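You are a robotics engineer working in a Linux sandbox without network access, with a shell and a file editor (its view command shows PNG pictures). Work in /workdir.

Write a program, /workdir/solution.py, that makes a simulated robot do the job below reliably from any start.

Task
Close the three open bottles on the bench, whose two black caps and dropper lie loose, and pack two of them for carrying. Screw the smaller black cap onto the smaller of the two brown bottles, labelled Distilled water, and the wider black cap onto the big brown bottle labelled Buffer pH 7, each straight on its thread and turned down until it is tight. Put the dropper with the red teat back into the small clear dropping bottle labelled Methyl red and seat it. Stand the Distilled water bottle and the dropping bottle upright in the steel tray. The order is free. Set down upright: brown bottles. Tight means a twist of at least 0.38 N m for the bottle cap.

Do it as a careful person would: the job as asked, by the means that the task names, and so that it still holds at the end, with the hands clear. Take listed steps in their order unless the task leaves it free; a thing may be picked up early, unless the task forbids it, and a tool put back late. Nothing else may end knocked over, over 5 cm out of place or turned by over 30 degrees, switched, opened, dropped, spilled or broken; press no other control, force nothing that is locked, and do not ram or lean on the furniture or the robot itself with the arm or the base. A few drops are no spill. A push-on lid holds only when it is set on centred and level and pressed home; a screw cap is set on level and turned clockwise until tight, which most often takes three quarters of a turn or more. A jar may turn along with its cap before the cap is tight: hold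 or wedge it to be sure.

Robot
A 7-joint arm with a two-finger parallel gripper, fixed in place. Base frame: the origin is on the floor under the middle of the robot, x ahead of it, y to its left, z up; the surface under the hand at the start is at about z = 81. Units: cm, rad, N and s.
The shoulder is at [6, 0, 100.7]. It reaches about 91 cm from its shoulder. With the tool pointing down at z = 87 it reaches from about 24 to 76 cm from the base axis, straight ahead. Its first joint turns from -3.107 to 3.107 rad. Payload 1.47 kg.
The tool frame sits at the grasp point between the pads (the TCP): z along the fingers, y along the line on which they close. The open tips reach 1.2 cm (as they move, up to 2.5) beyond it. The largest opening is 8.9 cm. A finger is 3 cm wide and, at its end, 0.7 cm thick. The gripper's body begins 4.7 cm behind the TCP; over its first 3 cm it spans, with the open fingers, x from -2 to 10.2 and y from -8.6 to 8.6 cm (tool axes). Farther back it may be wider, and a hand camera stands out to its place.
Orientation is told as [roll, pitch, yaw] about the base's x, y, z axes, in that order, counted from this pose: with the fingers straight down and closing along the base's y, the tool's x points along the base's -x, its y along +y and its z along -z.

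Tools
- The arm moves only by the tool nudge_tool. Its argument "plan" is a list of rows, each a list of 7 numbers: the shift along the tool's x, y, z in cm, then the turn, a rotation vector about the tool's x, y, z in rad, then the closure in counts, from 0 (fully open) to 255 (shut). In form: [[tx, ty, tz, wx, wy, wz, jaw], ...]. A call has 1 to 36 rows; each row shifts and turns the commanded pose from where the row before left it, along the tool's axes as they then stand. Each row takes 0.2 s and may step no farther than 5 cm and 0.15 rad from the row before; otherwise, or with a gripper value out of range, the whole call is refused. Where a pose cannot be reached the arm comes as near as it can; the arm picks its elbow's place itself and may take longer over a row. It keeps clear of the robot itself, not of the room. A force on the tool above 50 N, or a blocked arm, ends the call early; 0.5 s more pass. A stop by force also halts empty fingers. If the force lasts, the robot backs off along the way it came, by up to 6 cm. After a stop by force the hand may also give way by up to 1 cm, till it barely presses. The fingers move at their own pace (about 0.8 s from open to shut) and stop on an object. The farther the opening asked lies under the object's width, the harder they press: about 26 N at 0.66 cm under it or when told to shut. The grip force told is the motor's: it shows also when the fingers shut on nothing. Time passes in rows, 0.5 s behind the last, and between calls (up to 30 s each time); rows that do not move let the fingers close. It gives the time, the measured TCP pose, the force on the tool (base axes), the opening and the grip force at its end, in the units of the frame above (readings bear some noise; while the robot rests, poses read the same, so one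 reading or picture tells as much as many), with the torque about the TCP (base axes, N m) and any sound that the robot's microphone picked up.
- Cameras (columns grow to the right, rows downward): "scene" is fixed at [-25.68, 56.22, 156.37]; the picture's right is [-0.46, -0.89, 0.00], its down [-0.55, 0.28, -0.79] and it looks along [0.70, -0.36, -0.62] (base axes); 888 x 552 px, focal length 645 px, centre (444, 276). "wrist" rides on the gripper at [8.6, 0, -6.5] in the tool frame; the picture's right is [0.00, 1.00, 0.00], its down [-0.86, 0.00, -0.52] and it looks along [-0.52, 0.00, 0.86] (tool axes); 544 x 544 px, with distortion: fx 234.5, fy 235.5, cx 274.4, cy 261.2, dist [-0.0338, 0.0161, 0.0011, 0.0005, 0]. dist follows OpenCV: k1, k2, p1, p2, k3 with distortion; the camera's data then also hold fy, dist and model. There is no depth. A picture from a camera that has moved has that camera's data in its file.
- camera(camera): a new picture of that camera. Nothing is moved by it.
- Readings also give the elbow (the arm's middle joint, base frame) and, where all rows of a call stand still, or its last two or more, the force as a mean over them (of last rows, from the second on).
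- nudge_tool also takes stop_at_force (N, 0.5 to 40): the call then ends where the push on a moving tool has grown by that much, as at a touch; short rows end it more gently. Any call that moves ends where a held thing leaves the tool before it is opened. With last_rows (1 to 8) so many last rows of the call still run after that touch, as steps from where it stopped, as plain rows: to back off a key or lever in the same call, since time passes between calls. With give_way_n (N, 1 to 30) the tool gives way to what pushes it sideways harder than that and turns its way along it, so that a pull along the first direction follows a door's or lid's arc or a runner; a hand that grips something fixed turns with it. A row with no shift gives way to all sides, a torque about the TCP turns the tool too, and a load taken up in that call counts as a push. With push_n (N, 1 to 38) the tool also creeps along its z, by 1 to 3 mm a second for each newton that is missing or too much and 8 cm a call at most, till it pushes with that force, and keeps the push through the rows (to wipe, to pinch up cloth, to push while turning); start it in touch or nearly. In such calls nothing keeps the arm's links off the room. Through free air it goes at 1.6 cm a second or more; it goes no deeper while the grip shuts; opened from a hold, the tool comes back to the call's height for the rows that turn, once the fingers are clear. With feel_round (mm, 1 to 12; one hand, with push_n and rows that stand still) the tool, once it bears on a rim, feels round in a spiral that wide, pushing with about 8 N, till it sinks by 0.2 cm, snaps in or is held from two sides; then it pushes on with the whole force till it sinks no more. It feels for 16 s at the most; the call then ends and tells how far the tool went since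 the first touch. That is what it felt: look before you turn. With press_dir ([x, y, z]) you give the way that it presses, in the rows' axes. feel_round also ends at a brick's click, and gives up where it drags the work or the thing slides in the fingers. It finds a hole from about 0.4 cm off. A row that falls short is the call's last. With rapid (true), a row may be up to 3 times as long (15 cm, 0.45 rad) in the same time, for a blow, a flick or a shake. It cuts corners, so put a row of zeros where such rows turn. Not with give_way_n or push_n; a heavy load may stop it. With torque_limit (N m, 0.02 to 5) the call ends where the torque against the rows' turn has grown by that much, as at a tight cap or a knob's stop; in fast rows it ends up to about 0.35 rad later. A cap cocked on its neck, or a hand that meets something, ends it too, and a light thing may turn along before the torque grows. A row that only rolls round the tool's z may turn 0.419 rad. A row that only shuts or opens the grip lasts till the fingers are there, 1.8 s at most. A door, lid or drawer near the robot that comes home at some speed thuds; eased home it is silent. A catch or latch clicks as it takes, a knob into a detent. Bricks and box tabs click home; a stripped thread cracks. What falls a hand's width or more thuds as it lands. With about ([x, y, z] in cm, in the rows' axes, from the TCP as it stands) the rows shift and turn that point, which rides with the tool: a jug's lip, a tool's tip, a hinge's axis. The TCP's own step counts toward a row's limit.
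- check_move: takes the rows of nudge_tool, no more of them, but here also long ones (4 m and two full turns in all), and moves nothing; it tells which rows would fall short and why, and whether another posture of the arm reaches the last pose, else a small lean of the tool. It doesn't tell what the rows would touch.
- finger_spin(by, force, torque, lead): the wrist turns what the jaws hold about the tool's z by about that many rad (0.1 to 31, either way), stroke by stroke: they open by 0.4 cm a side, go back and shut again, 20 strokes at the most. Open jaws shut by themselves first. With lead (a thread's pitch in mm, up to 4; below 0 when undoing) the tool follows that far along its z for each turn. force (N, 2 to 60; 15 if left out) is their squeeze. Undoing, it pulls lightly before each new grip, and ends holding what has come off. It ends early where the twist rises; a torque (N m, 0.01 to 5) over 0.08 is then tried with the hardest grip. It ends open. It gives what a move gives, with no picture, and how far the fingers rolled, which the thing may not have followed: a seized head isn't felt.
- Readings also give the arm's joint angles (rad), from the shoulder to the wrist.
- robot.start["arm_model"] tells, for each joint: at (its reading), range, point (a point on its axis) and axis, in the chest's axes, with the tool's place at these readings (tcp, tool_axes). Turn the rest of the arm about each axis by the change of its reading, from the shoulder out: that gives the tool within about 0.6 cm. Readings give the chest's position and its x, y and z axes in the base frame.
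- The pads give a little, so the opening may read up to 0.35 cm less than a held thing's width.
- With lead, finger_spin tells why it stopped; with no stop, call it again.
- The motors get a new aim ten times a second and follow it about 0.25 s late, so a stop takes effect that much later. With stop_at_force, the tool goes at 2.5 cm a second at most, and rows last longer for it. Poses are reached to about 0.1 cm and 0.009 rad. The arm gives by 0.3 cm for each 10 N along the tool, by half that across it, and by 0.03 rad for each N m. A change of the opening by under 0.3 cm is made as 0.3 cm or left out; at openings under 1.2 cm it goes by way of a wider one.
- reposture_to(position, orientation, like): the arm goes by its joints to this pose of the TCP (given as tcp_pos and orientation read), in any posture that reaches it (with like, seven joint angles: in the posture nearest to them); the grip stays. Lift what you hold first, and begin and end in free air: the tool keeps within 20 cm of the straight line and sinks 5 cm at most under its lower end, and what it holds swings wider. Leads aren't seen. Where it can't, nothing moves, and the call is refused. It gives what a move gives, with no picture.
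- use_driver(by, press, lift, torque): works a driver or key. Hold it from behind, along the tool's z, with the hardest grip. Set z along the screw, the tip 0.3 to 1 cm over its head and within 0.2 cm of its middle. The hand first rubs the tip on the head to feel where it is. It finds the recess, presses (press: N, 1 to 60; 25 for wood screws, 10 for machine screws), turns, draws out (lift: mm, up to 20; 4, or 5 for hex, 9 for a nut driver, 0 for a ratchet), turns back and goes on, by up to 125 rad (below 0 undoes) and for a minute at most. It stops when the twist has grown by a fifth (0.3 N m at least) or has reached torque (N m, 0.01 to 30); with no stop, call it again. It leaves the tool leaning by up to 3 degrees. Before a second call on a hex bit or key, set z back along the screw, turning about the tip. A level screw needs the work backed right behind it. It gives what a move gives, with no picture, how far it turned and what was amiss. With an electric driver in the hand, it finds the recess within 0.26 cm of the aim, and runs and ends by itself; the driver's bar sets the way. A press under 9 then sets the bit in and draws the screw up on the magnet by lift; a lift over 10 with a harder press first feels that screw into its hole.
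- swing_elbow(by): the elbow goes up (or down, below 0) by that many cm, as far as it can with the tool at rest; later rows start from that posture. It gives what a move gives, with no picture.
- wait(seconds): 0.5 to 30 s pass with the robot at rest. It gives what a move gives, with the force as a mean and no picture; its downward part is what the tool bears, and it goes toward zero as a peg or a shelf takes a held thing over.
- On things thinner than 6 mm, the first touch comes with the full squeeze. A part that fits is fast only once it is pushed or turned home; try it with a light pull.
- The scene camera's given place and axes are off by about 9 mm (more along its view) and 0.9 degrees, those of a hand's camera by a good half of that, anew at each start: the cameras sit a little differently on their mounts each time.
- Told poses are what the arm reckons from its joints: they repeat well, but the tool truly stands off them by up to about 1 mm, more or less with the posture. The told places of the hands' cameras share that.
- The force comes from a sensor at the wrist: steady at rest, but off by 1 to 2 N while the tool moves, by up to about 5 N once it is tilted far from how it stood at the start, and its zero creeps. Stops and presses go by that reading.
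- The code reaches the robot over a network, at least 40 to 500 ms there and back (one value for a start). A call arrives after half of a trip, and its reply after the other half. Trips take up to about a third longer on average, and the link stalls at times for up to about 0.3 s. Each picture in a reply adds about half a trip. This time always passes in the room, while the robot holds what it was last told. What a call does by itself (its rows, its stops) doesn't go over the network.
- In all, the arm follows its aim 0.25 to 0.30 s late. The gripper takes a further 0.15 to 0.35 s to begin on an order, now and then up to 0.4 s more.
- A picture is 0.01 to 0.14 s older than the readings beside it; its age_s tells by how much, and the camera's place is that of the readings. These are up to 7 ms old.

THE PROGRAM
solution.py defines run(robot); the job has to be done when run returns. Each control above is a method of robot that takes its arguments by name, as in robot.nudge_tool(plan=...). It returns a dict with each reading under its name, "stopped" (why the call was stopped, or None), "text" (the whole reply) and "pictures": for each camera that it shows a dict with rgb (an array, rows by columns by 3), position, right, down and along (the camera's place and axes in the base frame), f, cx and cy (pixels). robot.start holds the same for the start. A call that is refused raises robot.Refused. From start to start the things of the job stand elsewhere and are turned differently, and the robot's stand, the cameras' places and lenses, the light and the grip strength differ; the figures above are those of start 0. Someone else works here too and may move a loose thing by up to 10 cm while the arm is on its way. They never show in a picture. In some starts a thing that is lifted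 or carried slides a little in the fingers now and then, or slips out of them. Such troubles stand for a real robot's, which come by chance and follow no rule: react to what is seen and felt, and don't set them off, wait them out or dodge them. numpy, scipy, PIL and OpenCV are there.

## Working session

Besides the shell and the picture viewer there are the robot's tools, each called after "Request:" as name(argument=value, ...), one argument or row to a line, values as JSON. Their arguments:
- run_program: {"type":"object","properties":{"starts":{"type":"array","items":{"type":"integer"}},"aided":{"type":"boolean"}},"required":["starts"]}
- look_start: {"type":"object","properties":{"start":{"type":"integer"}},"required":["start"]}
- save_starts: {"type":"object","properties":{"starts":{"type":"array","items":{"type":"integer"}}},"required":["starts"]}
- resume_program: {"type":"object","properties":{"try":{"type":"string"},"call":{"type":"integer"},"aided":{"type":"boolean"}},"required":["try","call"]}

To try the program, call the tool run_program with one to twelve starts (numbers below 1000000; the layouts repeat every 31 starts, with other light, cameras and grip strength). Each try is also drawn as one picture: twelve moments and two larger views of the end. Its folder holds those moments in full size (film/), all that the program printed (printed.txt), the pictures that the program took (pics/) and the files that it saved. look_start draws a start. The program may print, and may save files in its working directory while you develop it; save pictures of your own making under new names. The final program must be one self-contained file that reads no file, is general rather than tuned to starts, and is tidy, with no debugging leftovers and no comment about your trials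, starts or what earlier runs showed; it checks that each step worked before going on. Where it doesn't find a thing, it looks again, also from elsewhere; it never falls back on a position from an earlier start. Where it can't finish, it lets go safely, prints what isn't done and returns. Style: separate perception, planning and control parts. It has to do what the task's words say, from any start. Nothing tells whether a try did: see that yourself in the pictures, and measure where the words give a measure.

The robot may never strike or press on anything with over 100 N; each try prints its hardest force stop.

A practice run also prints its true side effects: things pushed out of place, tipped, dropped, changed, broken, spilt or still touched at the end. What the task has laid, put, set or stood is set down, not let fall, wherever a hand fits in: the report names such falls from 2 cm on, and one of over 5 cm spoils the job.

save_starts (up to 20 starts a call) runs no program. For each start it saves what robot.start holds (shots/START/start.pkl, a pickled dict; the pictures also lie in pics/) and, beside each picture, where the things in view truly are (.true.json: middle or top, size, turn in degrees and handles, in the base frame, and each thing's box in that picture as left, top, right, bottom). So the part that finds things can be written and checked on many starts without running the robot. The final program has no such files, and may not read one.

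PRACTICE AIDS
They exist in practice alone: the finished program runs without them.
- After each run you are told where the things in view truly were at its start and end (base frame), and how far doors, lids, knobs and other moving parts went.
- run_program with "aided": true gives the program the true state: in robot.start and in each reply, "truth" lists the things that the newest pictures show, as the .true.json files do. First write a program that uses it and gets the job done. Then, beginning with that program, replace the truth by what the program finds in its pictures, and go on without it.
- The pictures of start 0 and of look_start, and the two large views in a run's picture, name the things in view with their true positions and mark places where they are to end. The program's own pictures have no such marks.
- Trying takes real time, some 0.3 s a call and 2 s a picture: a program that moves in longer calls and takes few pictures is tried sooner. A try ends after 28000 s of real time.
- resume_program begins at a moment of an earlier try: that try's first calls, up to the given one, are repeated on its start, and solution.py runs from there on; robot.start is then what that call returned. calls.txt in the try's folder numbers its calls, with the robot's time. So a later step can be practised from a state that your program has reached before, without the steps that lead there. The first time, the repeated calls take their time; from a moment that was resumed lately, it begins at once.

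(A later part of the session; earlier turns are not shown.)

```bash
cd /workdir && cat src/d_plan.py
```

```text
# ======================================================================================
# Planning
# ======================================================================================

NO_LOAD = np.zeros((0, 4))
CAP_HANG = 2.85                 # a gripped cap's lower edge lies this far beyond the TCP
CAP_DEPTH = 2.13                # how far a cap goes over the neck before its thread bears
STROKE = 0.75 * np.pi           # a screwing stroke turns the hand from -STROKE to STROKE
DROPPER_LEAN = 0.15             # lean of the fingers as they take the lying dropper
DROPPER_GRIP = 2.6              # the fingers' edge lies this far from the dropper's middle
DROPPER_SEAT = 1.25             # height of the seated dropper's tip over the bottle's foot
CARRY_CLEARANCE = 1.2
HOME = np.array([33.0, 27.0, 123.0, 0.8, 0.2, 0.0])      # high over everything


def line(start, goal, step=4.0, polar=False):
    """Poses from `start` (left out) to `goal`; with `polar`, on an arc round the robot."""
    turn = np.hypot(goal[4] - start[4], abs(goal[3] - start[3]) + abs(goal[5] - start[5]))
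    length = np.linalg.norm(goal[:3] - start[:3]) * (1.2 if polar else 1.0)
    count = int(max(1, np.ceil(length / step), np.ceil(turn / 0.12)))
    poses = []
    for t in np.arange(1, count + 1) / count:
        pose = start + (goal - start) * t
        if polar:
            r = radius(start) + (radius(goal) - radius(start)) * t
            pose[:2] = SHOULDER + r * unit(azimuth(start) + (azimuth(goal) - azimuth(start)) * t)
        poses.append(pose)
    return poses


def polyline(corners, step=4.0):
    return [pose for a, b in zip(corners, corners[1:]) for pose in line(a, b, step)]


def gap_to_posts(balls, posts):
    """Least distance between balls [x, y, z, r] and upright cylinders [x, y, r, top]."""
    if len(posts) == 0 or len(balls) == 0:
        return np.inf
    beside = np.linalg.norm(balls[:, None, :2] - posts[None, :, :2], axis=2) - posts[:, 2]
    above = balls[:, None, 2] - posts[:, 3]
    return float(np.min(np.hypot(np.maximum(beside, 0), np.maximum(above, 0)) - balls[:, None, 3]))


def roomiest(options, enough, least=0.3):
    """Of (plan, room) pairs, the first plan with room enough, else the one with most; None if all are too tight."""
    best = None
    for plan, room in options:
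        if room >= enough:
            return plan
        if room > least:
            best, least = plan, room
    return best


def survey_poses(shift=0.0):
    """Poses from which the wrist camera overlooks the bench."""
    stations = ((1.5, 42, 116, 0.45, 0.0), (1.0, 42, 116, 0.45, 0.0), (0.5, 42, 116, 0.45, 0.0),
                (0.0, 42, 116, 0.45, 0.0), (0.55, 45, 114, 0.0, 1.5), (0.8, 38, 114, 0.0, 2.8),
                (1.05, 45, 114, 0.0, -1.5))
    return [np.array([*(SHOULDER + (r + 25 * abs(shift)) * unit(angle + shift)), z, angle + shift, lean, spin])
            for angle, r, z, lean, spin in stations]


def search_offsets(pitch, reach):
    """A honeycomb of level offsets, nearest first."""
    count = int(reach / pitch) + 2
    points = [pitch * (i * unit(0.0) + j * unit(np.pi / 3))
              for i in range(-count, count + 1) for j in range(-count, count + 1)]
    return sorted((np.r_[point, 0.0] for point in points if np.linalg.norm(point) <= reach), key=np.linalg.norm)


@dataclass
class Grasp:
    name: str
    pose: np.ndarray
    opening: float              # of the fingers as they come down
    rise: float                 # this far over the pose, the fingers are clear of the thing
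    width: float                # what the fingers should close to
    load: np.ndarray            # the held thing as balls in the tool frame

    @property
    def hover(self):
        return shifted(self.pose, self.rise * UP)


class Paths:
    """Checks reach and clearance, and finds ways through free air."""

    def __init__(self, chain, scene):
        self.chain, self.scene = chain, scene

    def gap(self, pose, joints, hand, posts):
        """Clearance of arm and hand; the finger tips alone may come close to the bench."""
        placed = np.c_[hand[:, :3] @ frame(pose).T + pose[:3], hand[:, 3]]
        balls = np.vstack([placed, self.chain.balls(joints)])
        bulky = balls[balls[:, 3] > 1.6]
        return min(gap_to_posts(balls, posts), float(np.min(bulky[:, 2] - bulky[:, 3])) - self.scene.bench)

    def room(self, poses, hand, posts, joints=None, least=0.0):
        """Least clearance along the poses, from these joint angles on; -1 if under `least` or out of reach."""
        spare, room = (0.16 if joints is None else 0.0), np.inf
        for pose in poses:
            joints = self.chain.solve(pose, joints)
            if joints is None or not self.chain.can_bend(joints, spare):
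                return -1.0
            room = min(room, self.gap(pose, joints, hand, posts))
            if room < least:
                return -1.0
        return room

    def raised(self, pose, height, may_lean):
        """The pose lifted to a height, drawn in from the wall, and leaning as far as its reach asks."""
        if pose[2] >= height:
            return pose
        pose = np.r_[SHOULDER + min(radius(pose), 66.0) * unit(azimuth(pose)), height, pose[3:]]
        for _ in range(12):
            joints = self.chain.solve(pose)
            if joints is not None and joints[3] > 0.6:
                break
            if may_lean and pose[4] < 0.7:
                pose[4] += 0.1
            else:
                pose[:2] -= 2.0 * unit(azimuth(pose))
        return pose

    def ways(self, start, goal):
        """Ways from one pose to another: short ones may go straight, others go over the top of things."""
        if np.linalg.norm(goal[:2] - start[:2]) < 15.0:
            yield line(start, goal)
        for rise, may_lean in itertools.product((32, 28, 37, 22, 16, 43), (True, False)):
            first, second = (self.raised(p, self.scene.bench + rise, may_lean) for p in (start, goal))
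            yield line(start, first) + line(first, second, polar=True) + line(second, goal)
        yield line(start, goal, polar=True)

    def route(self, start, joints, goal, hand):
        """Poses from here to the goal, with as much room as there is to be had."""
        posts = self.scene.posts()
        end = self.chain.solve(goal)
        if end is not None:
            tightest = min(self.gap(start, joints, hand, posts), self.gap(goal, end, hand, posts))
            for margin in (4.0, 2.0, 0.7):
                least = min(margin, tightest - 0.2)
                for poses in self.ways(start, goal):
                    if self.room(poses, hand, posts, joints, least) > -1.0:
                        return poses
        raise Trouble("no clear way for the arm")


class Planner(Paths):
    """Chooses the poses for each step; a plan is None where there is no reach or room for it."""

    def close_ups(self, name, hand):
        """Poses that show a thing closely from different sides."""
        scene, poses = self.scene, []
        top = scene.foot(name) + UP * (scene.height(name) if name in SHAPES else 3.0)
        posts, nearest = scene.posts(), 16.0 if name == TRAY else 9.0
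        for spin, leans in ((1.4, (0.0, 0.2, 0.4, 0.6)), (0.0, (0.55, 0.75)), (-1.6, (0.0, 0.2, 0.4, 0.6))):
            options = (pose_with(top, [1.5, 0.0, nearest + back], azimuth(top), lean, spin)
                       for back in (0.0, 5.0, 10.0, 16.0) for lean in leans)
            poses.append(roomiest(((pose, self.room([pose], hand, posts)) for pose in options), 3.0, 1.5))
        return [pose for pose in poses if pose is not None]

    def round_grasp(self, name, heading, lean, spin):
        """A grip on the neck or cap of an upright thing."""
        shape, width = SHAPES[name], self.scene.grip_width(name)
        height = shape.grip_floor + np.cos(lean) + 1.5 * np.sin(lean)
        pose = pose_with(self.scene.foot(name) + height * UP, [0, 0, tip_reach(width) - 1.0], heading, lean, spin)
        load = np.array([[0.0, 0.0, CAP_HANG - 1.5, shape.girth]]) if name not in LID_OF else NO_LOAD
        return Grasp(name, pose, width + 2.0, self.scene.height(name) - shape.grip_floor + 1.5, width, load)

    def room_to_take(self, name, grasp):
        return self.room([grasp.pose] + line(grasp.pose, grasp.hover), hand_balls(grasp.opening),
                         self.scene.posts(without=[name]))

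    def cap_grasps(self, cap):
        """Two grips from straight above and square to each other: the first only centres the cap."""
        def options():
            for spin in np.r_[-0.8:0.8:0.2, 0.8:1.2:0.2, -2.6:-0.8:0.2]:
                pair = [self.round_grasp(cap, azimuth(self.scene.foot(cap)), 0.0, spin + turn) for turn in (np.pi / 2, 0)]
                yield pair, min(self.room_to_take(cap, grasp) for grasp in pair)
        return roomiest(options(), 1.5)

    def screw_pose(self, bottle):
        """The pose in which the gripped cap meets the bottle's rim, at the start of a stroke."""
        rim = self.scene.foot(bottle) + UP * (SHAPES[bottle].height + CAP_HANG)
        pose = np.r_[rim, azimuth(rim), 0.0, -STROKE]
        low = shifted(pose, -3.0 * UP)
        sweep = polyline([shifted(pose, 2.0 * UP), low, spun(low, STROKE)])
        room = self.room(sweep, hand_balls(6.0), self.scene.posts(without=[bottle]))
        return pose if room > 0.7 and self.chain.solve(pose)[3] > 0.6 else None

    def screw_grasp(self, bottle, rim):
        """A grip on a cap that already sits on its bottle."""
        width = self.scene.grip_width(bottle)
        return Grasp(bottle, shifted(rim, -CAP_DEPTH * UP), width + 2.0, 4.0, width, NO_LOAD)

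    def dropper_grasp(self):
        """A grip on the teat, with the fingers leaning toward the dropper's tip."""
        place = self.scene.places[DROPPER]
        along = np.r_[unit(place.heading), 0.0]
        corner = place.foot - DROPPER_GRIP * along + UP * (0.15 + 3.0 * np.sin(DROPPER_LEAN))
        heading = azimuth(corner) + wrap(place.heading - azimuth(corner))
        body = place.foot + DROPPER_AXIS * UP + np.outer(np.linspace(-1, 1, 15) * DROPPER_HALF, along)
        spin = np.pi if heading > azimuth(corner) else -np.pi
        pose = pose_with(corner, [-1.5, 0.0, 2.5], heading, DROPPER_LEAN, spin)
        load = np.c_[(body - pose[:3]) @ frame(pose), np.linspace(1.1, 0.2, 15)]
        grasps = [Grasp(DROPPER, pose, opening, 5.0, 1.44, load) for opening in (3.8, 3.0)]
        return roomiest(((grasp, self.room_to_take(DROPPER, grasp)) for grasp in grasps), 1.2)

    def insertion(self, load):
        """The pose in which the held dropper stands upright and seated in its bottle."""
        seat, axis = self.scene.foot(VIAL) + DROPPER_SEAT * UP, load[-1, :3] - load[0, :3]
        posts, lean = self.scene.posts(without=[VIAL, DROPPER]), np.arctan2(-axis[0], axis[2])

        def options():
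            for turn in sorted(np.arange(-2.4, 2.41, 0.2), key=abs):
                pose = pose_with(seat, load[-1, :3], azimuth(seat) + turn, lean, 0.0)
                yield pose, self.room([pose] + line(pose, shifted(pose, 10.0 * UP)), hand_balls(4.0), posts)
        return roomiest(options(), 3.0, 0.8)

    def beside(self, pose, hand):
        """Poses to the sides of a pose, which give what is in the hand other backgrounds."""
        posts = self.scene.posts()
        poses = [shifted(pose, frame(pose)[:, 1] * side + rise * UP) for rise in (0.0, 8.0) for side in (6.0, -6.0)]
        return [pose for pose in poses if self.room([pose], hand, posts) > 1.5][:2]

    def tracks(self, name, goal):
        """Ways for a carried thing's foot that keep low over what is in between, the best first."""
        scene, start, girth = self.scene, self.scene.foot(name), SHAPES[name].girth
        posts, found = scene.posts(without=[name]), []
        middle, span = (start + goal)[:2] / 2, np.linalg.norm(goal - start)
        for via in middle + floor_grid((-24, -24, 25, 25), 4.0).reshape(-1, 2) * min(1.0, span / 24):
            legs = [np.linspace(a, b, int(np.linalg.norm(b - a) / 1.5) + 2) for a, b in ((start[:2], via), (via, goal[:2]))]
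            points = np.vstack([legs[0], legs[1][1:]])
            along = np.r_[0.0, np.cumsum(np.linalg.norm(np.diff(points, axis=0), axis=1))]
            gaps = np.linalg.norm(points[:, None] - posts[:, :2], axis=2) - posts[:, 2] - girth
            margin = np.minimum(1.8, 0.6 + 0.5 * np.minimum(along, along[-1] - along))
            ground = np.where(gaps < margin[:, None], posts[:, 3], max(start[2], goal[2])).max(axis=1)
            heights = np.max(ground - np.maximum(np.abs(along - along[:, None]) - 1.0, 0.0), axis=1) + CARRY_CLEARANCE
            if scene.on_bench(points).all():
                found.append((along[-1] + 1.5 * np.sum(heights - scene.bench) / 3, at_height(points, heights)))
        return [track for _, track in sorted(found, key=lambda pair: pair[0])]

    def carry(self, name, goal):
        """A grasp, and the poses that take the thing upright and low to over `goal`, the last with its foot there."""
        foot, posts = self.scene.foot(name), self.scene.posts(without=[name])
        turns = (0.0, 0.4, -0.4, 0.8, -0.8, 1.3, -1.3, 1.9, -1.9, 2.6, -2.6)

        def best_turn(lean, place, enough):
            def options():
                for turn in turns:
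                    grasp = self.round_grasp(name, azimuth(place) + turn, lean, 0.0)
                    grasp.pose[:3] += place - foot
                    yield (turn, self.room_to_take(name, grasp)), self.room_to_take(name, grasp)
            return roomiest(options(), enough)

        def options():
            tracks = self.tracks(name, goal)
            for lean in (0.0, 0.2, 0.4, 0.6):
                first, last = best_turn(lean, foot, 2.0), best_turn(lean, goal, 2.0)
                if first is None or last is None:
                    continue
                grasp = self.round_grasp(name, azimuth(foot) + first[0], lean, 0.0)
                in_tool = (foot - grasp.pose[:3]) @ frame(grasp.pose)
                for track in tracks[:24:3]:
                    places = np.vstack([foot, track, goal])
                    shares = np.r_[0.0, np.linspace(0, 1, len(track)), 1.0]
                    poses = [pose_with(place, in_tool, azimuth(place) + first[0] + (last[0] - first[0]) * share, lean, 0.0)
                             for place, share in zip(places, shares)]
                    room = min(first[1], last[1], self.room(poses, hand_balls(grasp.width), posts))
                    yield (grasp, poses[1:]), room
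                    if room >= min(first[1], last[1]):
                        break
        return roomiest(options(), 2.0)

    def tray_spot(self, name):
        """Where a bottle is to stand: at the tray's end that the other bottle leaves free."""
        scene = self.scene
        middle, axes = scene.foot(TRAY)[:2], scene.tray_axes()
        end = -np.sign((scene.foot(WATER if name == VIAL else VIAL)[:2] - middle) @ axes[:, 0])
        near_side = np.sign((SHOULDER - middle) @ axes[:, 1])
        u, v = (4.3, 0.0) if name == WATER else (5.4, 1.8)
        return scene.standing_at(middle + axes @ [u * end, v * near_side])

    def spare_spots(self, name):
        """Bare places on the bench that a thing fits on, nearest first."""
        scene, girth = self.scene, SHAPES[name].girth
        clear = cv2.distanceTransform(scene.bare.astype(np.uint8), cv2.DIST_L2, 5) > girth + 2.0
        spots, posts = scene.cells[::2, ::2][clear[::2, ::2]], scene.posts(without=[name])
        gaps = np.min(np.linalg.norm(spots[:, None] - posts[:, :2], axis=2) - posts[:, 2], axis=1)
        spots = [scene.standing_at(spot) for spot in spots[gaps > girth + 2.5] if not scene.in_tray(spot, 0.0)]
        return sorted(spots, key=lambda spot: np.linalg.norm(spot - scene.foot(name)))
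```

```bash
cd /workdir && cat src/e_arm.py
```

```text
# ======================================================================================
# Control
# ======================================================================================

STILL = [0.0] * 6
GIVE = 0.03                     # cm by which the arm gives for each newton along the tool


class Arm:
    """Moves the hand through poses and keeps track of where it has been told to be."""

    def __init__(self, robot):
        self.robot, self.reply = robot, robot.start
        self.jaw, self.pose = 0, None
        self.aim_at_reading()

    tcp = property(lambda self: read_tool(self.reply)[0])
    joints = property(lambda self: np.array(self.reply["joint angles"], float))
    force = property(lambda self: np.array(self.reply["wrist_force"], float))
    moment = property(lambda self: np.array(self.reply["moment"], float))
    opening = property(lambda self: float(self.reply["width"]))

    def aim_at_reading(self, share=1.0):
        """Draw the reckoned commanded pose toward the measured one."""
        tcp, axes = read_tool(self.reply)
        if share < 1.0 and np.linalg.norm(tcp - self.aim) < 0.2:
            tcp = self.aim + share * (tcp - self.aim)
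            axes = self.aim_axes @ Rotation.from_rotvec(share * rotvec(self.aim_axes.T @ axes)).as_matrix()
        self.aim, self.aim_axes = tcp, axes

    def take_stock(self, poses):
        """Carry on from where the hand is, with the angles of the nearest of the poses."""
        self.aim_at_reading()
        nearest = min(poses, key=lambda pose: np.linalg.norm(pose[:3] - self.aim)
                      + 20 * np.linalg.norm(rotvec(frame(pose).T @ self.aim_axes)))
        self.pose = np.r_[self.aim, nearest[3:]]
        self.pose[5] += rotvec(frame(self.pose).T @ self.aim_axes)[2]

    def send(self, rows, **options):
        """Run rows as they are; gives the reason if the arm stopped on the way, else None."""
        self.reply = self.robot.nudge_tool(plan=[[*map(float, row), self.jaw] for row in rows], **options)
        if 'heard' in self.reply['text'] or (self.reply['stopped'] and 'as much' not in self.reply['stopped'] and 'torque grew' not in self.reply['stopped']): print('TEXT', self.reply['t'], self.reply['stopped'], [l for l in self.reply['text'].split('\n') if 'heard' in l], self.reply['width'], self.tcp)  # LOG
        return self.reply["stopped"] or ("out of reach" if "out of reach" in self.reply["text"] else None)

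    def follow(self, poses, **options):
        for first in range(0, len(poses), 36):
            batch, rows = poses[first:first + 36], []
            for pose in batch:
                axes = frame(pose)
                rows.append([*(self.aim_axes.T @ (pose[:3] - self.aim)), *rotvec(self.aim_axes.T @ axes)])
                self.aim, self.aim_axes = pose[:3], axes
            stop = self.send(rows, **options)
            if stop:
                self.take_stock([self.pose] + batch)
                return stop
            self.pose = batch[-1].copy()
            self.aim_at_reading(0.4)
        return None

    def move(self, goal, step=4.0, **options):
        return self.follow(line(self.pose, goal, step), **options)

    def rise(self, height, step=1.0, **options):
        return self.move(shifted(self.pose, height * UP), step, **options)

    def turn(self, angle, **options):
        """Spin the hand where it stands."""
        count = int(np.ceil(abs(angle) / 0.14))
        stop = self.send([[0, 0, 0, 0, 0, angle / count]] * count, **options)
        self.take_stock([spun(self.pose, self.pose[5] + share * angle) for share in np.linspace(0, 1, count + 1)])
        return stop

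    def reposture(self, pose, joints):
        orientation = Rotation.from_matrix(frame(pose) @ READ_ZERO).as_euler("xyz")
        self.reply = self.robot.reposture_to(position=pose[:3].tolist(), orientation=orientation.tolist(),
                                             like=joints.tolist())
        self.take_stock([pose])

    def raise_elbow(self):
        self.reply = self.robot.swing_elbow(by=20.0)
        self.take_stock([self.pose])

    def set_opening(self, opening):
        self.jaw = int(np.clip(round(255 * (1 - opening / MAX_OPENING)), 0, 255))
        self.send([STILL])
        return self.opening

    def shut(self):
        return self.set_opening(0.0)

    def rest(self):
        """Stand still for a moment; gives the force."""
        self.reply = self.robot.wait(seconds=0.5)
        return self.force

    def picture(self):
        return {**self.reply, **self.robot.camera(camera="wrist")}


class Hand:
    """The moves in which the hand touches things."""

    TWIST = {WATER: 0.41, BUFFER: 0.50}         # what the wrist has to read for a cap to be tight

    def __init__(self, arm):
        self.arm = arm
        self.grasp = None                       # how the thing in the fingers was taken
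        self.unloaded = np.zeros(3)             # the force reading with empty fingers

    def load(self):
        return NO_LOAD if self.grasp is None else self.grasp.load

    def balls(self):
        return np.vstack([hand_balls(self.arm.opening), self.load()])

    def holds(self):
        return self.grasp is not None and self.arm.opening > 0.6 * self.grasp.width

    def check_hold(self):
        if not self.holds():
            raise Trouble("the thing has slipped out of the fingers")

    def take(self, grasp):
        """Come down round a thing and shut the fingers on it."""
        arm = self.arm
        if arm.move(grasp.pose, step=0.5, stop_at_force=4.0):
            if arm.tcp[2] > grasp.pose[2] + 0.35:
                raise Trouble("the fingers met something on their way down")
            arm.rise(0.15)
        self.unloaded, self.grasp = arm.rest(), grasp
        if abs(arm.shut() - grasp.width) > 0.35:
            self.let_go()
            raise Trouble("the fingers did not close on the thing")
        LOG('took', arm.opening, arm.reply['finger_force'])

    def let_go(self, play=None):
        """Take the push off the arm and open the fingers."""
        arm, grasp = self.arm, self.grasp
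        push = (arm.force - self.unloaded)[2]
        if push > 3.0:
            arm.send([[*(arm.aim_axes.T @ UP * GIVE * push), 0, 0, 0]])
        arm.set_opening(grasp.opening if play is None else grasp.width + play)
        arm.take_stock([arm.pose])
        self.grasp = None

    def set_down(self, pose, weight):
        """Lower the held thing until the ground takes it, let go and rise clear of it."""
        arm, rise = self.arm, self.grasp.rise
        touched = arm.move(shifted(pose, -1.0 * UP), step=0.15, stop_at_force=weight + 2.5)
        LOG('set down', touched, arm.tcp - pose[:3], arm.force)
        if self.holds() and (not touched or arm.tcp[2] > pose[2] + 2.0):
            raise Trouble("the thing did not come to stand where it should")
        self.let_go()
        arm.rise(rise)

    def carry(self, poses):
        """Lift the held thing, take it along the poses and set it down in the last."""
        arm, ahead, extra = self.arm, poses[1:-1], 0.0
        arm.move(poses[0], step=0.3)
        weight = (self.unloaded - arm.rest())[2]
        LOG('weight', weight)
        while ahead:
            self.check_hold()
            path = polyline([arm.pose] + [shifted(pose, extra * UP) for pose in ahead], 1.0)
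            stop = arm.follow(path, stop_at_force=4.0)
            if not stop:
                break
            LOG('carry stop', stop, arm.tcp, arm.force)
            self.check_hold()
            extra += 0.8
            if extra > 3.5:
                raise Trouble("the carried thing keeps meeting something")
            arm.rise(0.8)
            ahead = ahead[int(np.argmin([np.linalg.norm(pose[:2] - arm.tcp[:2]) for pose in ahead])):]
        self.set_down(poses[-1], max(weight, 0.0))

    def set_cap_on(self, rim):
        """Feel for the neck with light touches, and lower the held cap onto its thread."""
        arm = self.arm
        for count, offset in enumerate(search_offsets(0.11, 0.45)):
            over = shifted(rim, offset)
            arm.move(shifted(over, 0.7 * UP), step=1.0)
            self.check_hold()
            stop = arm.move(shifted(over, -1.0 * UP), step=0.1, stop_at_force=1.5)
            LOG('peck', count, (arm.tcp - rim[:3]).round(2))
            if not stop:
                break
            arm.rise(0.5)
        else:
            raise Trouble("the cap did not go over the neck")
        stop = arm.move(shifted(over, -(CAP_DEPTH + 0.8) * UP), step=0.1, stop_at_force=4.0)
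        self.check_hold()
        LOG('thread', (arm.tcp - rim[:3]).round(2), stop)
        if not stop or abs(rim[2] - CAP_DEPTH - arm.tcp[2]) > 0.7:
            raise Trouble("the cap did not come to rest on the thread")

    def regrip(self, pose):
        """Let go of the cap on its bottle and grip it anew."""
        grasp = self.grasp
        self.let_go(play=1.4)
        self.arm.move(pose, step=1.0)
        self.unloaded, self.grasp = self.arm.force, grasp
        if abs(self.arm.shut() - grasp.width) > 0.35:
            raise Trouble("the cap is not on its bottle")
        return self.arm.opening

    def run_down(self, pose):
        """Turn the cap lightly until it gets stiff; gives the angle turned."""
        arm, turned = self.arm, 0.0
        for _ in range(4):
            spin = arm.pose[5]
            arm.send([STILL] * 3, push_n=8.0)
            stop = arm.turn(STROKE - spin, push_n=8.0, torque_limit=0.12)
            turned += arm.pose[5] - spin
            LOG('stroke', round(turned, 2), stop, arm.tcp.round(2), arm.opening)
            if stop:
                return turned
            self.regrip(spun(pose, -STROKE))
        raise Trouble("the cap turns without getting tight")

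    def grip_flats(self, pose):
        """Grip the many-sided cap where it is narrowest."""
        spins = -0.8 + np.arange(6) * np.pi / 36
        widths = np.array([self.regrip(spun(pose, spin)) for spin in spins])
        narrowest = np.angle(-np.sum(widths * np.exp(12j * spins))) / 12
        self.regrip(spun(pose, narrowest - np.pi / 6))
        LOG('flats', widths, self.arm.opening)

    def press(self, push, unloaded_moment):
        """Press the bottle straight onto the bench, so that it does not turn along."""
        arm = self.arm
        arm.send([STILL] * 6, push_n=push)
        for _ in range(3):
            sideways = [arm.aim_axes.T @ (0.02 * reading * [1, 1, 0])
                        for reading in (arm.force - self.unloaded, arm.moment - unloaded_moment)]
            arm.send([np.concatenate(sideways), STILL, STILL], push_n=push)
        arm.take_stock([arm.pose])

    def tighten(self, pose, twist):
        """Turn the cap in small steps under a firm push; gives whether the wrist read the twist."""
        arm = self.arm
        self.grip_flats(pose)
        zero = arm.moment
        push = min(30.0, 0.92 * arm.reply["finger_force"])
        self.press(push, zero)
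        height, twists = arm.tcp[2], [0.0]
        while len(twists) < 24 and arm.tcp[2] > height - 0.5 and np.sum(np.array(twists) >= twist) < 3:
            arm.turn(0.045, push_n=push)
            twists.append(arm.moment[2] - zero[2])
        LOG('tighten', push, zero[2], np.round(twists, 2), round(height - arm.tcp[2], 2), arm.opening)
        return np.sum(np.array(twists) >= twist) >= 2

    def seat_dropper(self, seat):
        """Lead the held dropper into the mouth and press it home; gives whether it snapped in."""
        arm = self.arm
        stop = arm.move(shifted(seat, 2.2 * UP), step=0.2, stop_at_force=2.0)
        LOG('into mouth', stop, (arm.tcp - seat[:3]).round(2))
        if stop:
            return False
        stop = arm.move(shifted(seat, -1.3 * UP), step=0.1, stop_at_force=12.0)
        LOG('seated', stop, (arm.tcp - seat[:3]).round(2), 'snap' in arm.reply['text'])
        return "snap" in arm.reply["text"]
```

```bash
cd /workdir && cat src/f_job.py dev/log.py dev/build.sh
```

```text
# ======================================================================================
# Job
# ======================================================================================

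def planned(plan, what):
    if plan is None:
        raise Trouble(f"there is no room to {what}")
    return plan


class Job:
    """Looks at the bench, does the next step that is open, and looks again."""

    def __init__(self, robot):
        self.robot, self.scene = robot, Scene()
        self.chain, self.arm = Chain(robot.start), Arm(robot)
        self.planner, self.hand = Planner(self.chain, self.scene), Hand(self.arm)
        self.calibrated = False
        self.fast = set()               # bottles whose lid is known to be tight or seated
        self.clear_height = 0.0         # from here up, the hand is clear of what it works on

    def astray(self):
        """How far each joint is from the posture with the elbow up."""
        usual = self.chain.solve(self.arm.pose)
        return np.zeros(7) if usual is None else np.abs(self.arm.joints - usual)

    def go(self, goal):
        if self.astray()[0] > 0.35:
            self.arm.raise_elbow()
        LOG('go', self.arm.joints, self.astray().max(), goal)
        stop = self.arm.follow(self.planner.route(self.arm.pose, self.arm.joints, goal, self.hand.balls()))
        self.clear_height = 0.0
        if self.hand.grasp is not None:
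            self.hand.check_hold()
        if stop:
            raise Trouble(f"the arm was stopped on its way: {stop}")

    def unwind(self):
        """Bring an arm that has wound itself up back to its usual posture, high over the bench."""
        if self.arm.pose is not None:
            if self.astray()[4] < 1.5:
                return
            LOG('UNWIND', self.arm.joints)
            self.go(self.planner.raised(self.arm.pose, HOME[2], False))
        self.arm.reposture(HOME, self.chain.solve(HOME))

    def view(self):
        return View(self.arm.picture(), self.scene.mount, self.hand.load())

    def views_from(self, poses):
        views = []
        for pose in poses:
            self.go(pose)
            views.append(self.view())
        return views

    def survey(self):
        """Find everything; where something is missing, look from other places as well."""
        scene, views = self.scene, []
        loose = scene.loose_lids() - ({self.hand.grasp.name} if self.hand.grasp else set())
        self.unwind()
        for shift in (0.0, 0.25, -0.25):
            views += self.views_from(survey_poses(shift))
            if not self.calibrated:
                scene.mount, scene.bench = calibrate(views)
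                self.calibrated = True
                LOG('calib', scene.mount * 100, scene.bench)
            scene.survey(views, loose)
            if scene.places.keys() >= {TRAY, *LID_OF, *loose}:
                return
            LOG('MISSING', {TRAY, *LID_OF, *loose} - scene.places.keys())

    def locate(self, name):
        """Measure a thing's place from close by, and search for it if it has been moved."""
        for _ in range(3):
            old = self.scene.foot(name)
            new = self.scene.measure(name, self.views_from(self.planner.close_ups(name, self.hand.balls())))
            if new is not None and np.linalg.norm(new.foot - old) < 1.0:
                self.scene.places[name] = new
                return
            LOG('MOVED', name)
            self.survey()
        raise Trouble(f"the {name} could not be located")

    def approach(self, name, hover):
        """Go to just over a thing and see that it is still there."""
        self.go(hover)
        self.clear_height = hover[2]
        if not self.scene.still_there(name, self.view()):
            LOG('NOT THERE', name)

    def take(self, grasp):
        self.arm.set_opening(grasp.opening)
        self.approach(grasp.name, grasp.hover)
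        self.hand.take(grasp)

    def lift_lid(self, grasp):
        self.take(grasp)
        del self.scene.places[grasp.name]
        self.arm.move(grasp.hover, step=1.0)
        self.hand.check_hold()

    def move_thing(self, name, goal):
        """Carry an upright thing to a place; if that fails, bring it back."""
        grasp, poses = planned(self.planner.carry(name, goal), f"carry the {name}")
        self.take(grasp)
        try:
            self.hand.carry(poses)
        except Trouble:
            self.clear_height = self.arm.tcp[2] + grasp.rise
            if self.hand.holds():
                here = int(np.argmin([np.linalg.norm(pose[:2] - self.arm.tcp[:2]) for pose in poses]))
                self.hand.carry([shifted(pose, 2.0 * UP) for pose in poses[here::-1]] + [grasp.pose])
            raise
        self.scene.places[name] = Place(goal)

    def make_room(self, name, plan):
        """If there is no plan for a thing where it stands, move it to the nearest spot that has one."""
        if plan() is not None:
            return
        self.locate(name)
        home = self.scene.places[name]
        for spot in self.planner.spare_spots(name):
            self.scene.places[name] = Place(spot + np.r_[2.0 * unit(azimuth(spot)), 0.0])
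            works = plan() is not None
            self.scene.places[name] = home
            if works and self.planner.carry(name, spot) is not None:
                LOG('RELOCATE', name, home.foot, spot)
                return self.move_thing(name, spot)
        raise Trouble(f"there is no better spot for the {name}")

    def screw_cap(self, bottle):
        arm, hand, planner, cap = self.arm, self.hand, self.planner, LID_OF[bottle]
        self.make_room(bottle, lambda: planner.screw_pose(bottle))
        if bottle not in self.scene.closed:
            self.locate(cap)
            centring, grasp = planned(planner.cap_grasps(cap), f"take the {cap}")
            self.take(centring)
            hand.let_go()
            arm.rise(centring.rise)
            self.lift_lid(grasp)
        self.locate(bottle)
        rim = planned(planner.screw_pose(bottle), f"screw on the {cap}")
        if bottle in self.scene.closed:
            self.take(planner.screw_grasp(bottle, rim))
        else:
            self.approach(bottle, shifted(rim, 2.0 * UP))
            hand.set_cap_on(rim)
            self.scene.closed.add(bottle)
        pose = np.r_[arm.tcp[:2], rim[2] - CAP_DEPTH, rim[3:]]
        hand.run_down(pose)
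        if not any(hand.tighten(pose, hand.TWIST[bottle]) for _ in range(3)):
            raise Trouble(f"the {cap} did not get tight")
        self.fast.add(bottle)

    def insert_dropper(self, bottle):
        hand, planner = self.hand, self.planner
        self.locate(DROPPER)
        grasp = planned(planner.dropper_grasp(), "take the dropper")
        self.make_room(bottle, lambda: planner.insertion(grasp.load))
        self.lift_lid(grasp)
        for _ in range(2):
            self.locate(bottle)
            hover = shifted(planned(planner.insertion(grasp.load), "put in the dropper"), 10.0 * UP)
            views = self.views_from(planner.beside(hover, hand.balls()) + [hover])
            TRUTH(self, grasp)
            load = fit_held_dropper(views, grasp.load)
            if load is None:
                raise Trouble("the dropper hangs askew in the fingers")
            LOG('load', load[7], load[-1], self.scene.measure(bottle, views))
            seat = planned(planner.insertion(load), "put in the dropper")
            self.go(shifted(seat, 9.0 * UP))
            self.clear_height = hover[2]
            if hand.seat_dropper(seat):
                self.scene.closed.add(bottle)
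                self.fast.add(bottle)
                return
            self.rise_clear()
        raise Trouble("the dropper did not snap in")

    def pack(self, bottle):
        self.locate(bottle)
        self.move_thing(bottle, self.planner.tray_spot(bottle))

    def rise_clear(self):
        if self.arm.tcp[2] < self.clear_height - 0.3:
            self.arm.rise(self.clear_height - self.arm.tcp[2])

    def withdraw(self):
        """Put back a lid that is not on its bottle, let go, and rise clear."""
        hand, grasp = self.hand, self.hand.grasp
        loose = grasp and grasp.name in self.scene.loose_lids()
        if loose and hand.holds():
            self.rise_clear()
            self.go(grasp.hover)
            hand.set_down(grasp.pose, 0.0)
        elif grasp:
            hand.let_go()
        self.rise_clear()

    def open_steps(self):
        scene = self.scene
        packed = {name for name in (WATER, VIAL) if name in scene.places and scene.in_tray(scene.foot(name), 4.0)}
        steps = ((self.screw_cap, WATER, self.fast), (self.screw_cap, BUFFER, self.fast), (self.pack, WATER, packed),
                 (self.insert_dropper, VIAL, self.fast), (self.pack, VIAL, packed))
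        return [(step, name) for step, name, done in steps if name not in done]

    def run(self):
        troubles = 0
        while troubles < 5:
            try:
                self.withdraw()
                self.survey()
                steps = self.open_steps()
                if not steps:
                    break
                step, name = steps[0]
                LOG('==', step.__name__, name, self.arm.reply['t'])
                step(name)
            except Trouble as trouble:
                print('TROUBLE', trouble, self.arm.reply['t'])
                DUMP(self, troubles)
                troubles += 1
        print('done', [(s.__name__, n) for s, n in self.open_steps()], troubles)


def run(robot):
    Job(robot).run()


np.set_printoptions(precision=2, suppress=True, linewidth=200)
_log = open('log.txt', 'w')
_print = print
def LOG(*a): _print(*[round(float(x), 2) if isinstance(x, float) else x[:60] if isinstance(x, str) else x for x in a], file=_log, flush=True)
def print(*a):
    _print(*a, file=_log, flush=True)
    if a[0] != 'TEXT': _print(*a)
import pickle, sys, traceback
def DUMP(job, n):
    sc = job.scene; _print(traceback.format_exc()[-600:], file=_log)
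    pickle.dump(dict(bench=sc.bench, mount=sc.mount, places={k: (p.foot, p.heading) for k, p in sc.places.items()}, closed=sc.closed, top=sc.top, bare=sc.bare,
                     clutter=sc.clutter, pose=job.arm.pose, joints=job.arm.joints, hand=job.hand.balls()), open(f'dump{n}.pkl', 'wb'))
def TRUTH(job, grasp):
    if 'truth' not in job.robot.start: return
    tcp, R = read_tool(job.arm.reply)
    for t in job.robot.camera(camera='wrist')['truth']:
        if t['name'] == 'dropper': LOG('truth', t['tilt'], (np.array(t['centre']) - tcp) @ R, 'nominal', grasp.load[7])
cd /workdir; cat src/{a_head,b_geom,c1_view,c2_find,c3_scene,d_plan,e_arm,f_job}.py dev/log.py > solution.py; python -m py_compile solution.py
```

```bash
cd /workdir && cat src/c1_view.py src/c3_scene.py
```

```text
# ======================================================================================
# Perception
# ======================================================================================

BENCH_GUESS = 81.0
WORK_AREA = (-20.0, -30.0, 90.0, 90.0)      # x, y from; x, y to


def floor_grid(area, step):
    """Points [x, y] of a grid over an area, as rows (y) by columns (x)."""
    return np.stack(np.meshgrid(np.arange(area[0], area[2], step), np.arange(area[1], area[3], step)), axis=-1)


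def at_height(points, z):
    return np.concatenate([points, np.broadcast_to(z, points.shape[:-1])[..., None]], axis=-1)


def blur(image, sigma):
    return cv2.GaussianBlur(image, (0, 0), sigma)


class View:
    """A wrist picture with its camera; `mount` corrects the told camera (turn, shift, focal scale)."""

    def __init__(self, reply, mount, load=np.zeros((0, 4))):
        self.told = reply["pictures"]["wrist"]
        self.tcp, self.tool = read_tool(reply)
        self.remount(mount)
        rgb = self.told["rgb"].astype(np.float32)
        rgb *= 190.0 / np.median(rgb[-50:, 200:350].reshape(-1, 3), axis=0)      # the hand's body is white
        self.colour = np.log(rgb + 10.0)
        self.grey = self.colour.mean(axis=2)
        smooth = blur(self.colour, 0.8)
        self.slope = np.dstack([cv2.Sobel(smooth, -1, dx, 1 - dx, scale=0.125) for dx in (1, 0)])
        self.free = self.mask_hand(np.vstack([hand_balls(reply["width"]), load]))

    def remount(self, mount):
        told = np.array([self.told["right"], self.told["down"], self.told["along"]])
        self.axes = Rotation.from_rotvec(mount[:3]).as_matrix() @ told
        self.place = np.array(self.told["position"]) + mount[3:6] @ told
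        self.focal = np.array([self.told["f"], self.told.get("fy", self.told["f"])]) * (1 + mount[6])
        self.centre = np.array([self.told["cx"], self.told["cy"]])

    def mask_hand(self, balls):
        """1 where the picture shows the room, 0 where the hand or its load is in the way."""
        free = np.ones(self.grey.shape, np.float32)
        free[int(self.centre[1] + 0.74 * self.focal[1]):] = 0
        for ball in balls[balls[:, 2] > -7]:
            centre = self.tcp + self.tool @ ball[:3]
            size = self.focal[0] * (ball[3] + 0.8) / np.linalg.norm(centre - self.place)
            cv2.circle(free, tuple(int(v) for v in self.pixels(centre)), int(1.15 * size), 0, -1)
        return free

    def distort(self, flat):
        k1, k2, p1, p2, k3 = self.told.get("dist", np.zeros(5))
        x, y = flat[..., 0], flat[..., 1]
        rr = x * x + y * y
        radial = 1 + rr * (k1 + rr * (k2 + rr * k3))
        return np.stack([x * radial + 2 * p1 * x * y + p2 * (rr + 2 * x * x),
                         y * radial + p1 * (rr + 2 * y * y) + 2 * p2 * x * y], axis=-1)

    def pixels(self, points):
        seen = (points - self.place) @ self.axes.T
        flat = np.clip(seen[..., :2] / np.maximum(seen[..., 2:], 1e-3), -2.0, 2.0)
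        return self.distort(flat) * self.focal + self.centre

    def on_plane(self, pixels, z):
        """Where the rays of these pixels meet the level z."""
        flat = bent = (pixels - self.centre) / self.focal
        for _ in range(4):
            flat = flat + bent - self.distort(flat)
        rays = at_height(flat, 1.0) @ self.axes
        return self.place[:2] + rays[..., :2] * (z - self.place[2]) / rays[..., 2:]

    @staticmethod
    def read(image, pixels):
        """Image values at pixels; zero outside the picture."""
        count, shape = pixels[..., 0].size, pixels.shape[:-1] + image.shape[2:]
        places = np.resize(pixels.astype(np.float32), (count // 1024 + 1, 1024, 2))
        values = cv2.remap(image, places, None, cv2.INTER_LINEAR)
        return values.reshape((-1,) + image.shape[2:])[:count].reshape(shape)

    def sees(self, pixels):
        return self.read(self.free, pixels) > 0.99


def bench_matches(views, bench, reach):
    """Pixel pairs that show the same patch of the bench top in two views."""
    step, half = 0.16, 14
    grid = at_height(floor_grid(WORK_AREA, step), bench)
    maps = []
    for view in views:
        pixels = view.pixels(grid)
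        grey = view.read(view.grey, pixels)
        near = np.linalg.norm(grid - view.place, axis=2) < 1.7 * (view.place[2] - bench)
        usable = cv2.erode((view.sees(pixels) & near).astype(np.uint8), np.ones((2 * half + 9,) * 2, np.uint8))
        maps.append((np.clip(blur(grey, 1.0) - blur(grey, 5.0), -0.08, 0.08), usable))
    matches, wide = [], half + reach
    for i, j in itertools.combinations(range(len(views)), 2):
        both = (maps[i][1] & maps[j][1])[wide:-wide:2 * half, wide:-wide:2 * half]
        found = []
        for row, col in np.argwhere(both) * 2 * half + wide:
            fit = cv2.matchTemplate(maps[j][0][row - wide:row + wide + 1, col - wide:col + wide + 1],
                                    maps[i][0][row - half:row + half + 1, col - half:col + half + 1],
                                    cv2.TM_CCOEFF_NORMED)
            r, c = np.unravel_index(np.argmax(fit), fit.shape)
            if fit[r, c] > 0.6 and 0 < r < 2 * reach and 0 < c < 2 * reach:
                shift = np.array([c + peak_offset(*fit[r, c - 1:c + 2]), r + peak_offset(*fit[r - 1:r + 2, c])])
                found.append((grid[row, col], grid[row, col] + np.r_[(shift - reach) * step, 0.0]))
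        if found:
            found = np.array(found)
            matches.append((i, views[i].pixels(found[:, 0]), j, views[j].pixels(found[:, 1])))
    return matches


def peak_offset(before, peak, after):
    return 0.5 * (after - before) / np.maximum(2 * peak - before - after, 1e-9)


def calibrate(views):
    """The camera's true mount and the bench height that make the views agree on the bench top."""
    spread = np.array([0.01, 0.01, 0.01, 0.5, 0.5, 0.5, 0.005, 0.5])
    first = values = np.r_[np.zeros(7), BENCH_GUESS]

    def misfit(values, matches):
        for view in views:
            view.remount(values)
        gaps = [views[i].on_plane(a, values[7]) - views[j].on_plane(b, values[7]) for i, a, j, b in matches]
        return np.r_[np.concatenate(gaps).ravel(), 0.1 * (values - first) / spread]

    for reach, scale in ((18, 0.4), (5, 0.1), (4, 0.06)):
        matches = bench_matches(views, values[7], reach)
        if sum(len(match[1]) for match in matches) < 30:
            raise Trouble("the camera could not be calibrated")
        values = least_squares(misfit, values, args=(matches,), loss="cauchy", f_scale=scale, x_scale=spread).x
        misfit(values, matches)
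    return values[:7], float(values[7])


@dataclass
class Place:
    foot: np.ndarray            # middle of the underside
    heading: float = 0.0        # dropper: toward its tip; tray: along its long side


class Scene:
    """Where the things stand, as found in the pictures."""

    SURE = {WATER: 0.14, BUFFER: 0.14, VIAL: 0.14, SMALL_CAP: 0.12, WIDE_CAP: 0.12, DROPPER: 0.55, TRAY: 0.45}

    def __init__(self):
        self.bench, self.mount = BENCH_GUESS, np.zeros(7)
        self.places, self.closed = {}, set()
        self.cells = floor_grid(WORK_AREA, 1.0)
        self.top = self.bare = np.zeros(self.cells.shape[:2], bool)
        self.clutter = np.zeros((0, 4))

    def foot(self, name):
        if name not in self.places:
            raise Trouble(f"the {name} was not found")
        return self.places[name].foot

    def loose_lids(self):
        return {lid for bottle, lid in LID_OF.items() if bottle not in self.closed}

    def height(self, name):
        return SHAPES[name].height + (LID_RISE[name] if name in self.closed else 0.0)

    def grip_width(self, name):
        capped = name in self.closed and name != VIAL
        return SHAPES[LID_OF[name] if capped else name].grip_width

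    def tray_axes(self):
        return rot_z(self.places[TRAY].heading)[:2, :2]

    def in_tray(self, point, inset=2.0):
        if TRAY not in self.places:
            return False
        return bool(np.all(np.abs((point[:2] - self.foot(TRAY)[:2]) @ self.tray_axes()) < TRAY_HALF - inset))

    def on_bench(self, points):
        column, row = np.clip(np.round(points - self.cells[0, 0]).astype(int), 0, np.array(self.top.shape[::-1]) - 1).T
        return self.top[row, column]

    def standing_at(self, point):
        return np.r_[point[:2], self.bench + (TRAY_FLOOR if self.in_tray(point) else 0.0)]

    def posts_of(self, name):
        """Upright cylinders [x, y, r, top] that hold a thing."""
        foot, heading = self.places[name].foot, self.places[name].heading
        if name == TRAY:
            side = np.linspace(-1, 1, 19)
            rim = [(a, b) for a in side for b in (-1, 1)] + [(a, b) for a in (-1, 1) for b in side[1:-1]]
            return [[*(foot[:2] + self.tray_axes() @ ((TRAY_HALF - 0.7) * point)), 0.8, self.bench + TRAY_RIM]
                    for point in rim]
        if name == DROPPER:
            return [[*(foot[:2] + s * unit(heading)), 1.0, foot[2] + 2.2] for s in np.linspace(-4.8, 4.8, 7)]
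        posts = [[*foot[:2], r, foot[2] + top] for r, top in SHAPES[name].posts]
        if name in self.closed:
            posts.append([*foot[:2], 1.1 if name == VIAL else posts[-1][2], foot[2] + self.height(name)])
        return posts

    def posts(self, without=()):
        posts = [post for name in self.places if name not in without for post in self.posts_of(name)]
        return np.vstack([np.reshape(posts, (-1, 4)), self.clutter])

    def best_round(self, views, names, places, reach):
        """Give each of these look-alike things the place where its outline fits best."""
        fits = [(*fit_round(views, SHAPES[name], self.standing_at(place), reach), name)
                for place in places for name in names]
        taken = []
        for foot, score, name in sorted(fits, key=lambda fit: -fit[1]):
            apart = all(np.linalg.norm(foot - other) > 1.5 * SHAPES[name].girth for other in taken)
            if name not in self.places and score > self.SURE[name] and apart:
                self.places[name] = Place(self.standing_at(foot))
                taken.append(foot)
                LOG('found', name, foot.round(2), score)

    def survey(self, views, loose):
        """Find the tray, the bottles, the lids that lie loose and whatever else stands about."""
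        self.places, bench = {}, self.bench
        middle, heading, score = fit_tray(views, bench)
        LOG('found tray', middle.round(2), round(heading, 2), round(score, 2))
        if score > self.SURE[TRAY]:
            self.places[TRAY] = Place(np.r_[middle, bench], heading)
        self.best_round(views, (BUFFER, WATER), tinted_places(views, brownness, bench + np.r_[11, 14, 17], 2.0, 7), 4.0)
        self.best_round(views, (VIAL,), tinted_places(views, redness, bench + np.r_[1.5, 3.0], 1.0, 5), 2.0)
        caps = [cap for cap in (SMALL_CAP, WIDE_CAP) if cap in loose]
        rings = [place for cap in caps for place in ringed_places(views, SHAPES[cap].rings[0][0], bench + 2.85, 5)]
        self.best_round(views, caps, [place for place in rings if self.is_open_ground(place)], 0.8)
        reds = tinted_places(views, redness, [bench + DROPPER_AXIS], 0.7, 8) if DROPPER in loose else []
        for place in filter(self.is_open_ground, reds):
            middle, heading, score = fit_dropper(views, bench + DROPPER_AXIS, place)
            LOG('found dropper', middle.round(2), round(heading, 2), round(score, 2))
            if score > self.SURE[DROPPER]:
                self.places[DROPPER] = Place(self.standing_at(middle), heading)
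                break
        self.map_bench(views)

    def is_open_ground(self, point):
        return all(np.linalg.norm(point - self.foot(name)[:2]) > SHAPES[name].girth + 1.0
                   for name in LID_OF if name in self.places)

    def measure(self, name, views):
        """A thing's place near where it was last seen; None if it is gone."""
        old = self.places[name]
        if name == DROPPER:
            middle, heading, score = fit_dropper(views, old.foot[2] + DROPPER_AXIS, old.foot[:2])
        elif name == TRAY:
            middle, heading, score = fit_tray(views, self.bench, (old.foot[:2], old.heading))
        else:
            (middle, score), heading = fit_round(views, SHAPES[name], old.foot, 1.0), 0.0
        LOG('measure', name, len(views), middle[:2], middle[:2] - old.foot[:2], score)
        return Place(np.r_[middle[:2], old.foot[2]], heading) if score > 0.8 * self.SURE[name] else None

    def still_there(self, name, view):
        new = self.measure(name, [view])
        return new is not None and np.linalg.norm(new.foot - self.foot(name)) < 0.8

    def shows_teat(self, views):
        """Whether the dropper's red teat stands on the dropping bottle."""
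        grid = floor_grid(square(self.foot(VIAL), 0.6), 0.2)
        images = [redness(view) for view in views]
        votes = np.mean([level_map(views, images, self.foot(VIAL)[2] + z, grid, 0.01) for z in (10.5, 11.5)], axis=0)
        LOG('teat', votes.max())
        return votes.max() > 0.7

    def hidden_by_known(self, view):
        """1 where a picture shows one of the things that were found, or the hand."""
        hidden = (view.free < 1).astype(np.uint8)
        around = unit(np.linspace(0, 2 * np.pi, 16, endpoint=False)).T
        for name in self.places:
            corners = np.concatenate([at_height(np.add((x, y), (r + 0.5) * around), z)
                                      for x, y, r, top in self.posts_of(name) for z in (self.bench, top)])
            cv2.fillConvexPoly(hidden, cv2.convexHull(view.pixels(corners).astype(np.int32)), 1)
        return hidden

    def map_bench(self, views):
        """Which cells of the bench are bare, and how tall the things on the others may be."""
        levels = np.arange(0.0, 14.0, 1.0)
        plain, odd = np.zeros((2, len(levels), *self.bare.shape))
        for view in views:
            bright = cv2.morphologyEx((view.grey > 4.45).astype(np.uint8), cv2.MORPH_CLOSE, np.ones((9, 9), np.uint8))
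            known = 1 - self.hidden_by_known(view)
            kinds = np.dstack([known * (1 - bright), known * bright]).astype(np.float32)
            votes = view.read(kinds, view.pixels(np.stack([at_height(self.cells, self.bench + z) for z in levels])))
            plain, odd = plain + votes[..., 0], odd + votes[..., 1]
        sure = (plain[0] > 1.5) & (plain[0] > 4 * odd[0]) & (np.linalg.norm(self.cells - SHOULDER, axis=2) > 28)
        sure = cv2.morphologyEx(sure.astype(np.uint8), cv2.MORPH_OPEN, np.ones((5, 5), np.uint8))
        for name in self.places.keys() & SHAPES.keys():
            sure[np.linalg.norm(self.cells - self.foot(name)[:2], axis=2) < SHAPES[name].girth + 1.0] = 1
        top = np.zeros_like(sure)
        if sure.any():
            cv2.fillConvexPoly(top, cv2.convexHull(cv2.findNonZero(sure)), 1)
        self.top = cv2.erode(top, np.ones((3, 3), np.uint8)) > 0
        solid = np.cumprod((odd > 1.5) & (odd > 3 * plain), axis=0).sum(axis=0) * self.top
        self.bare = self.top & (solid == 0)
        count, blobs = cv2.connectedComponents((solid > 0).astype(np.uint8))
        for blob in range(1, count):                     # a flat mark keeps to its outline in all views
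            near, far = (cv2.dilate((blobs == blob).astype(np.uint8), np.ones((k, k), np.uint8)) for k in (3, 7))
            spill = odd[0][far > near].sum() / (odd[0] + plain[0] + 1e-6)[far > near].sum()
            solid[blobs == blob] = np.minimum(solid[blobs == blob], 2.0 + 200.0 * spill)
        cells = self.cells[solid > 0]
        self.clutter = np.c_[cells, np.full(len(cells), 0.8), self.bench + solid[solid > 0] + 1.0]
```

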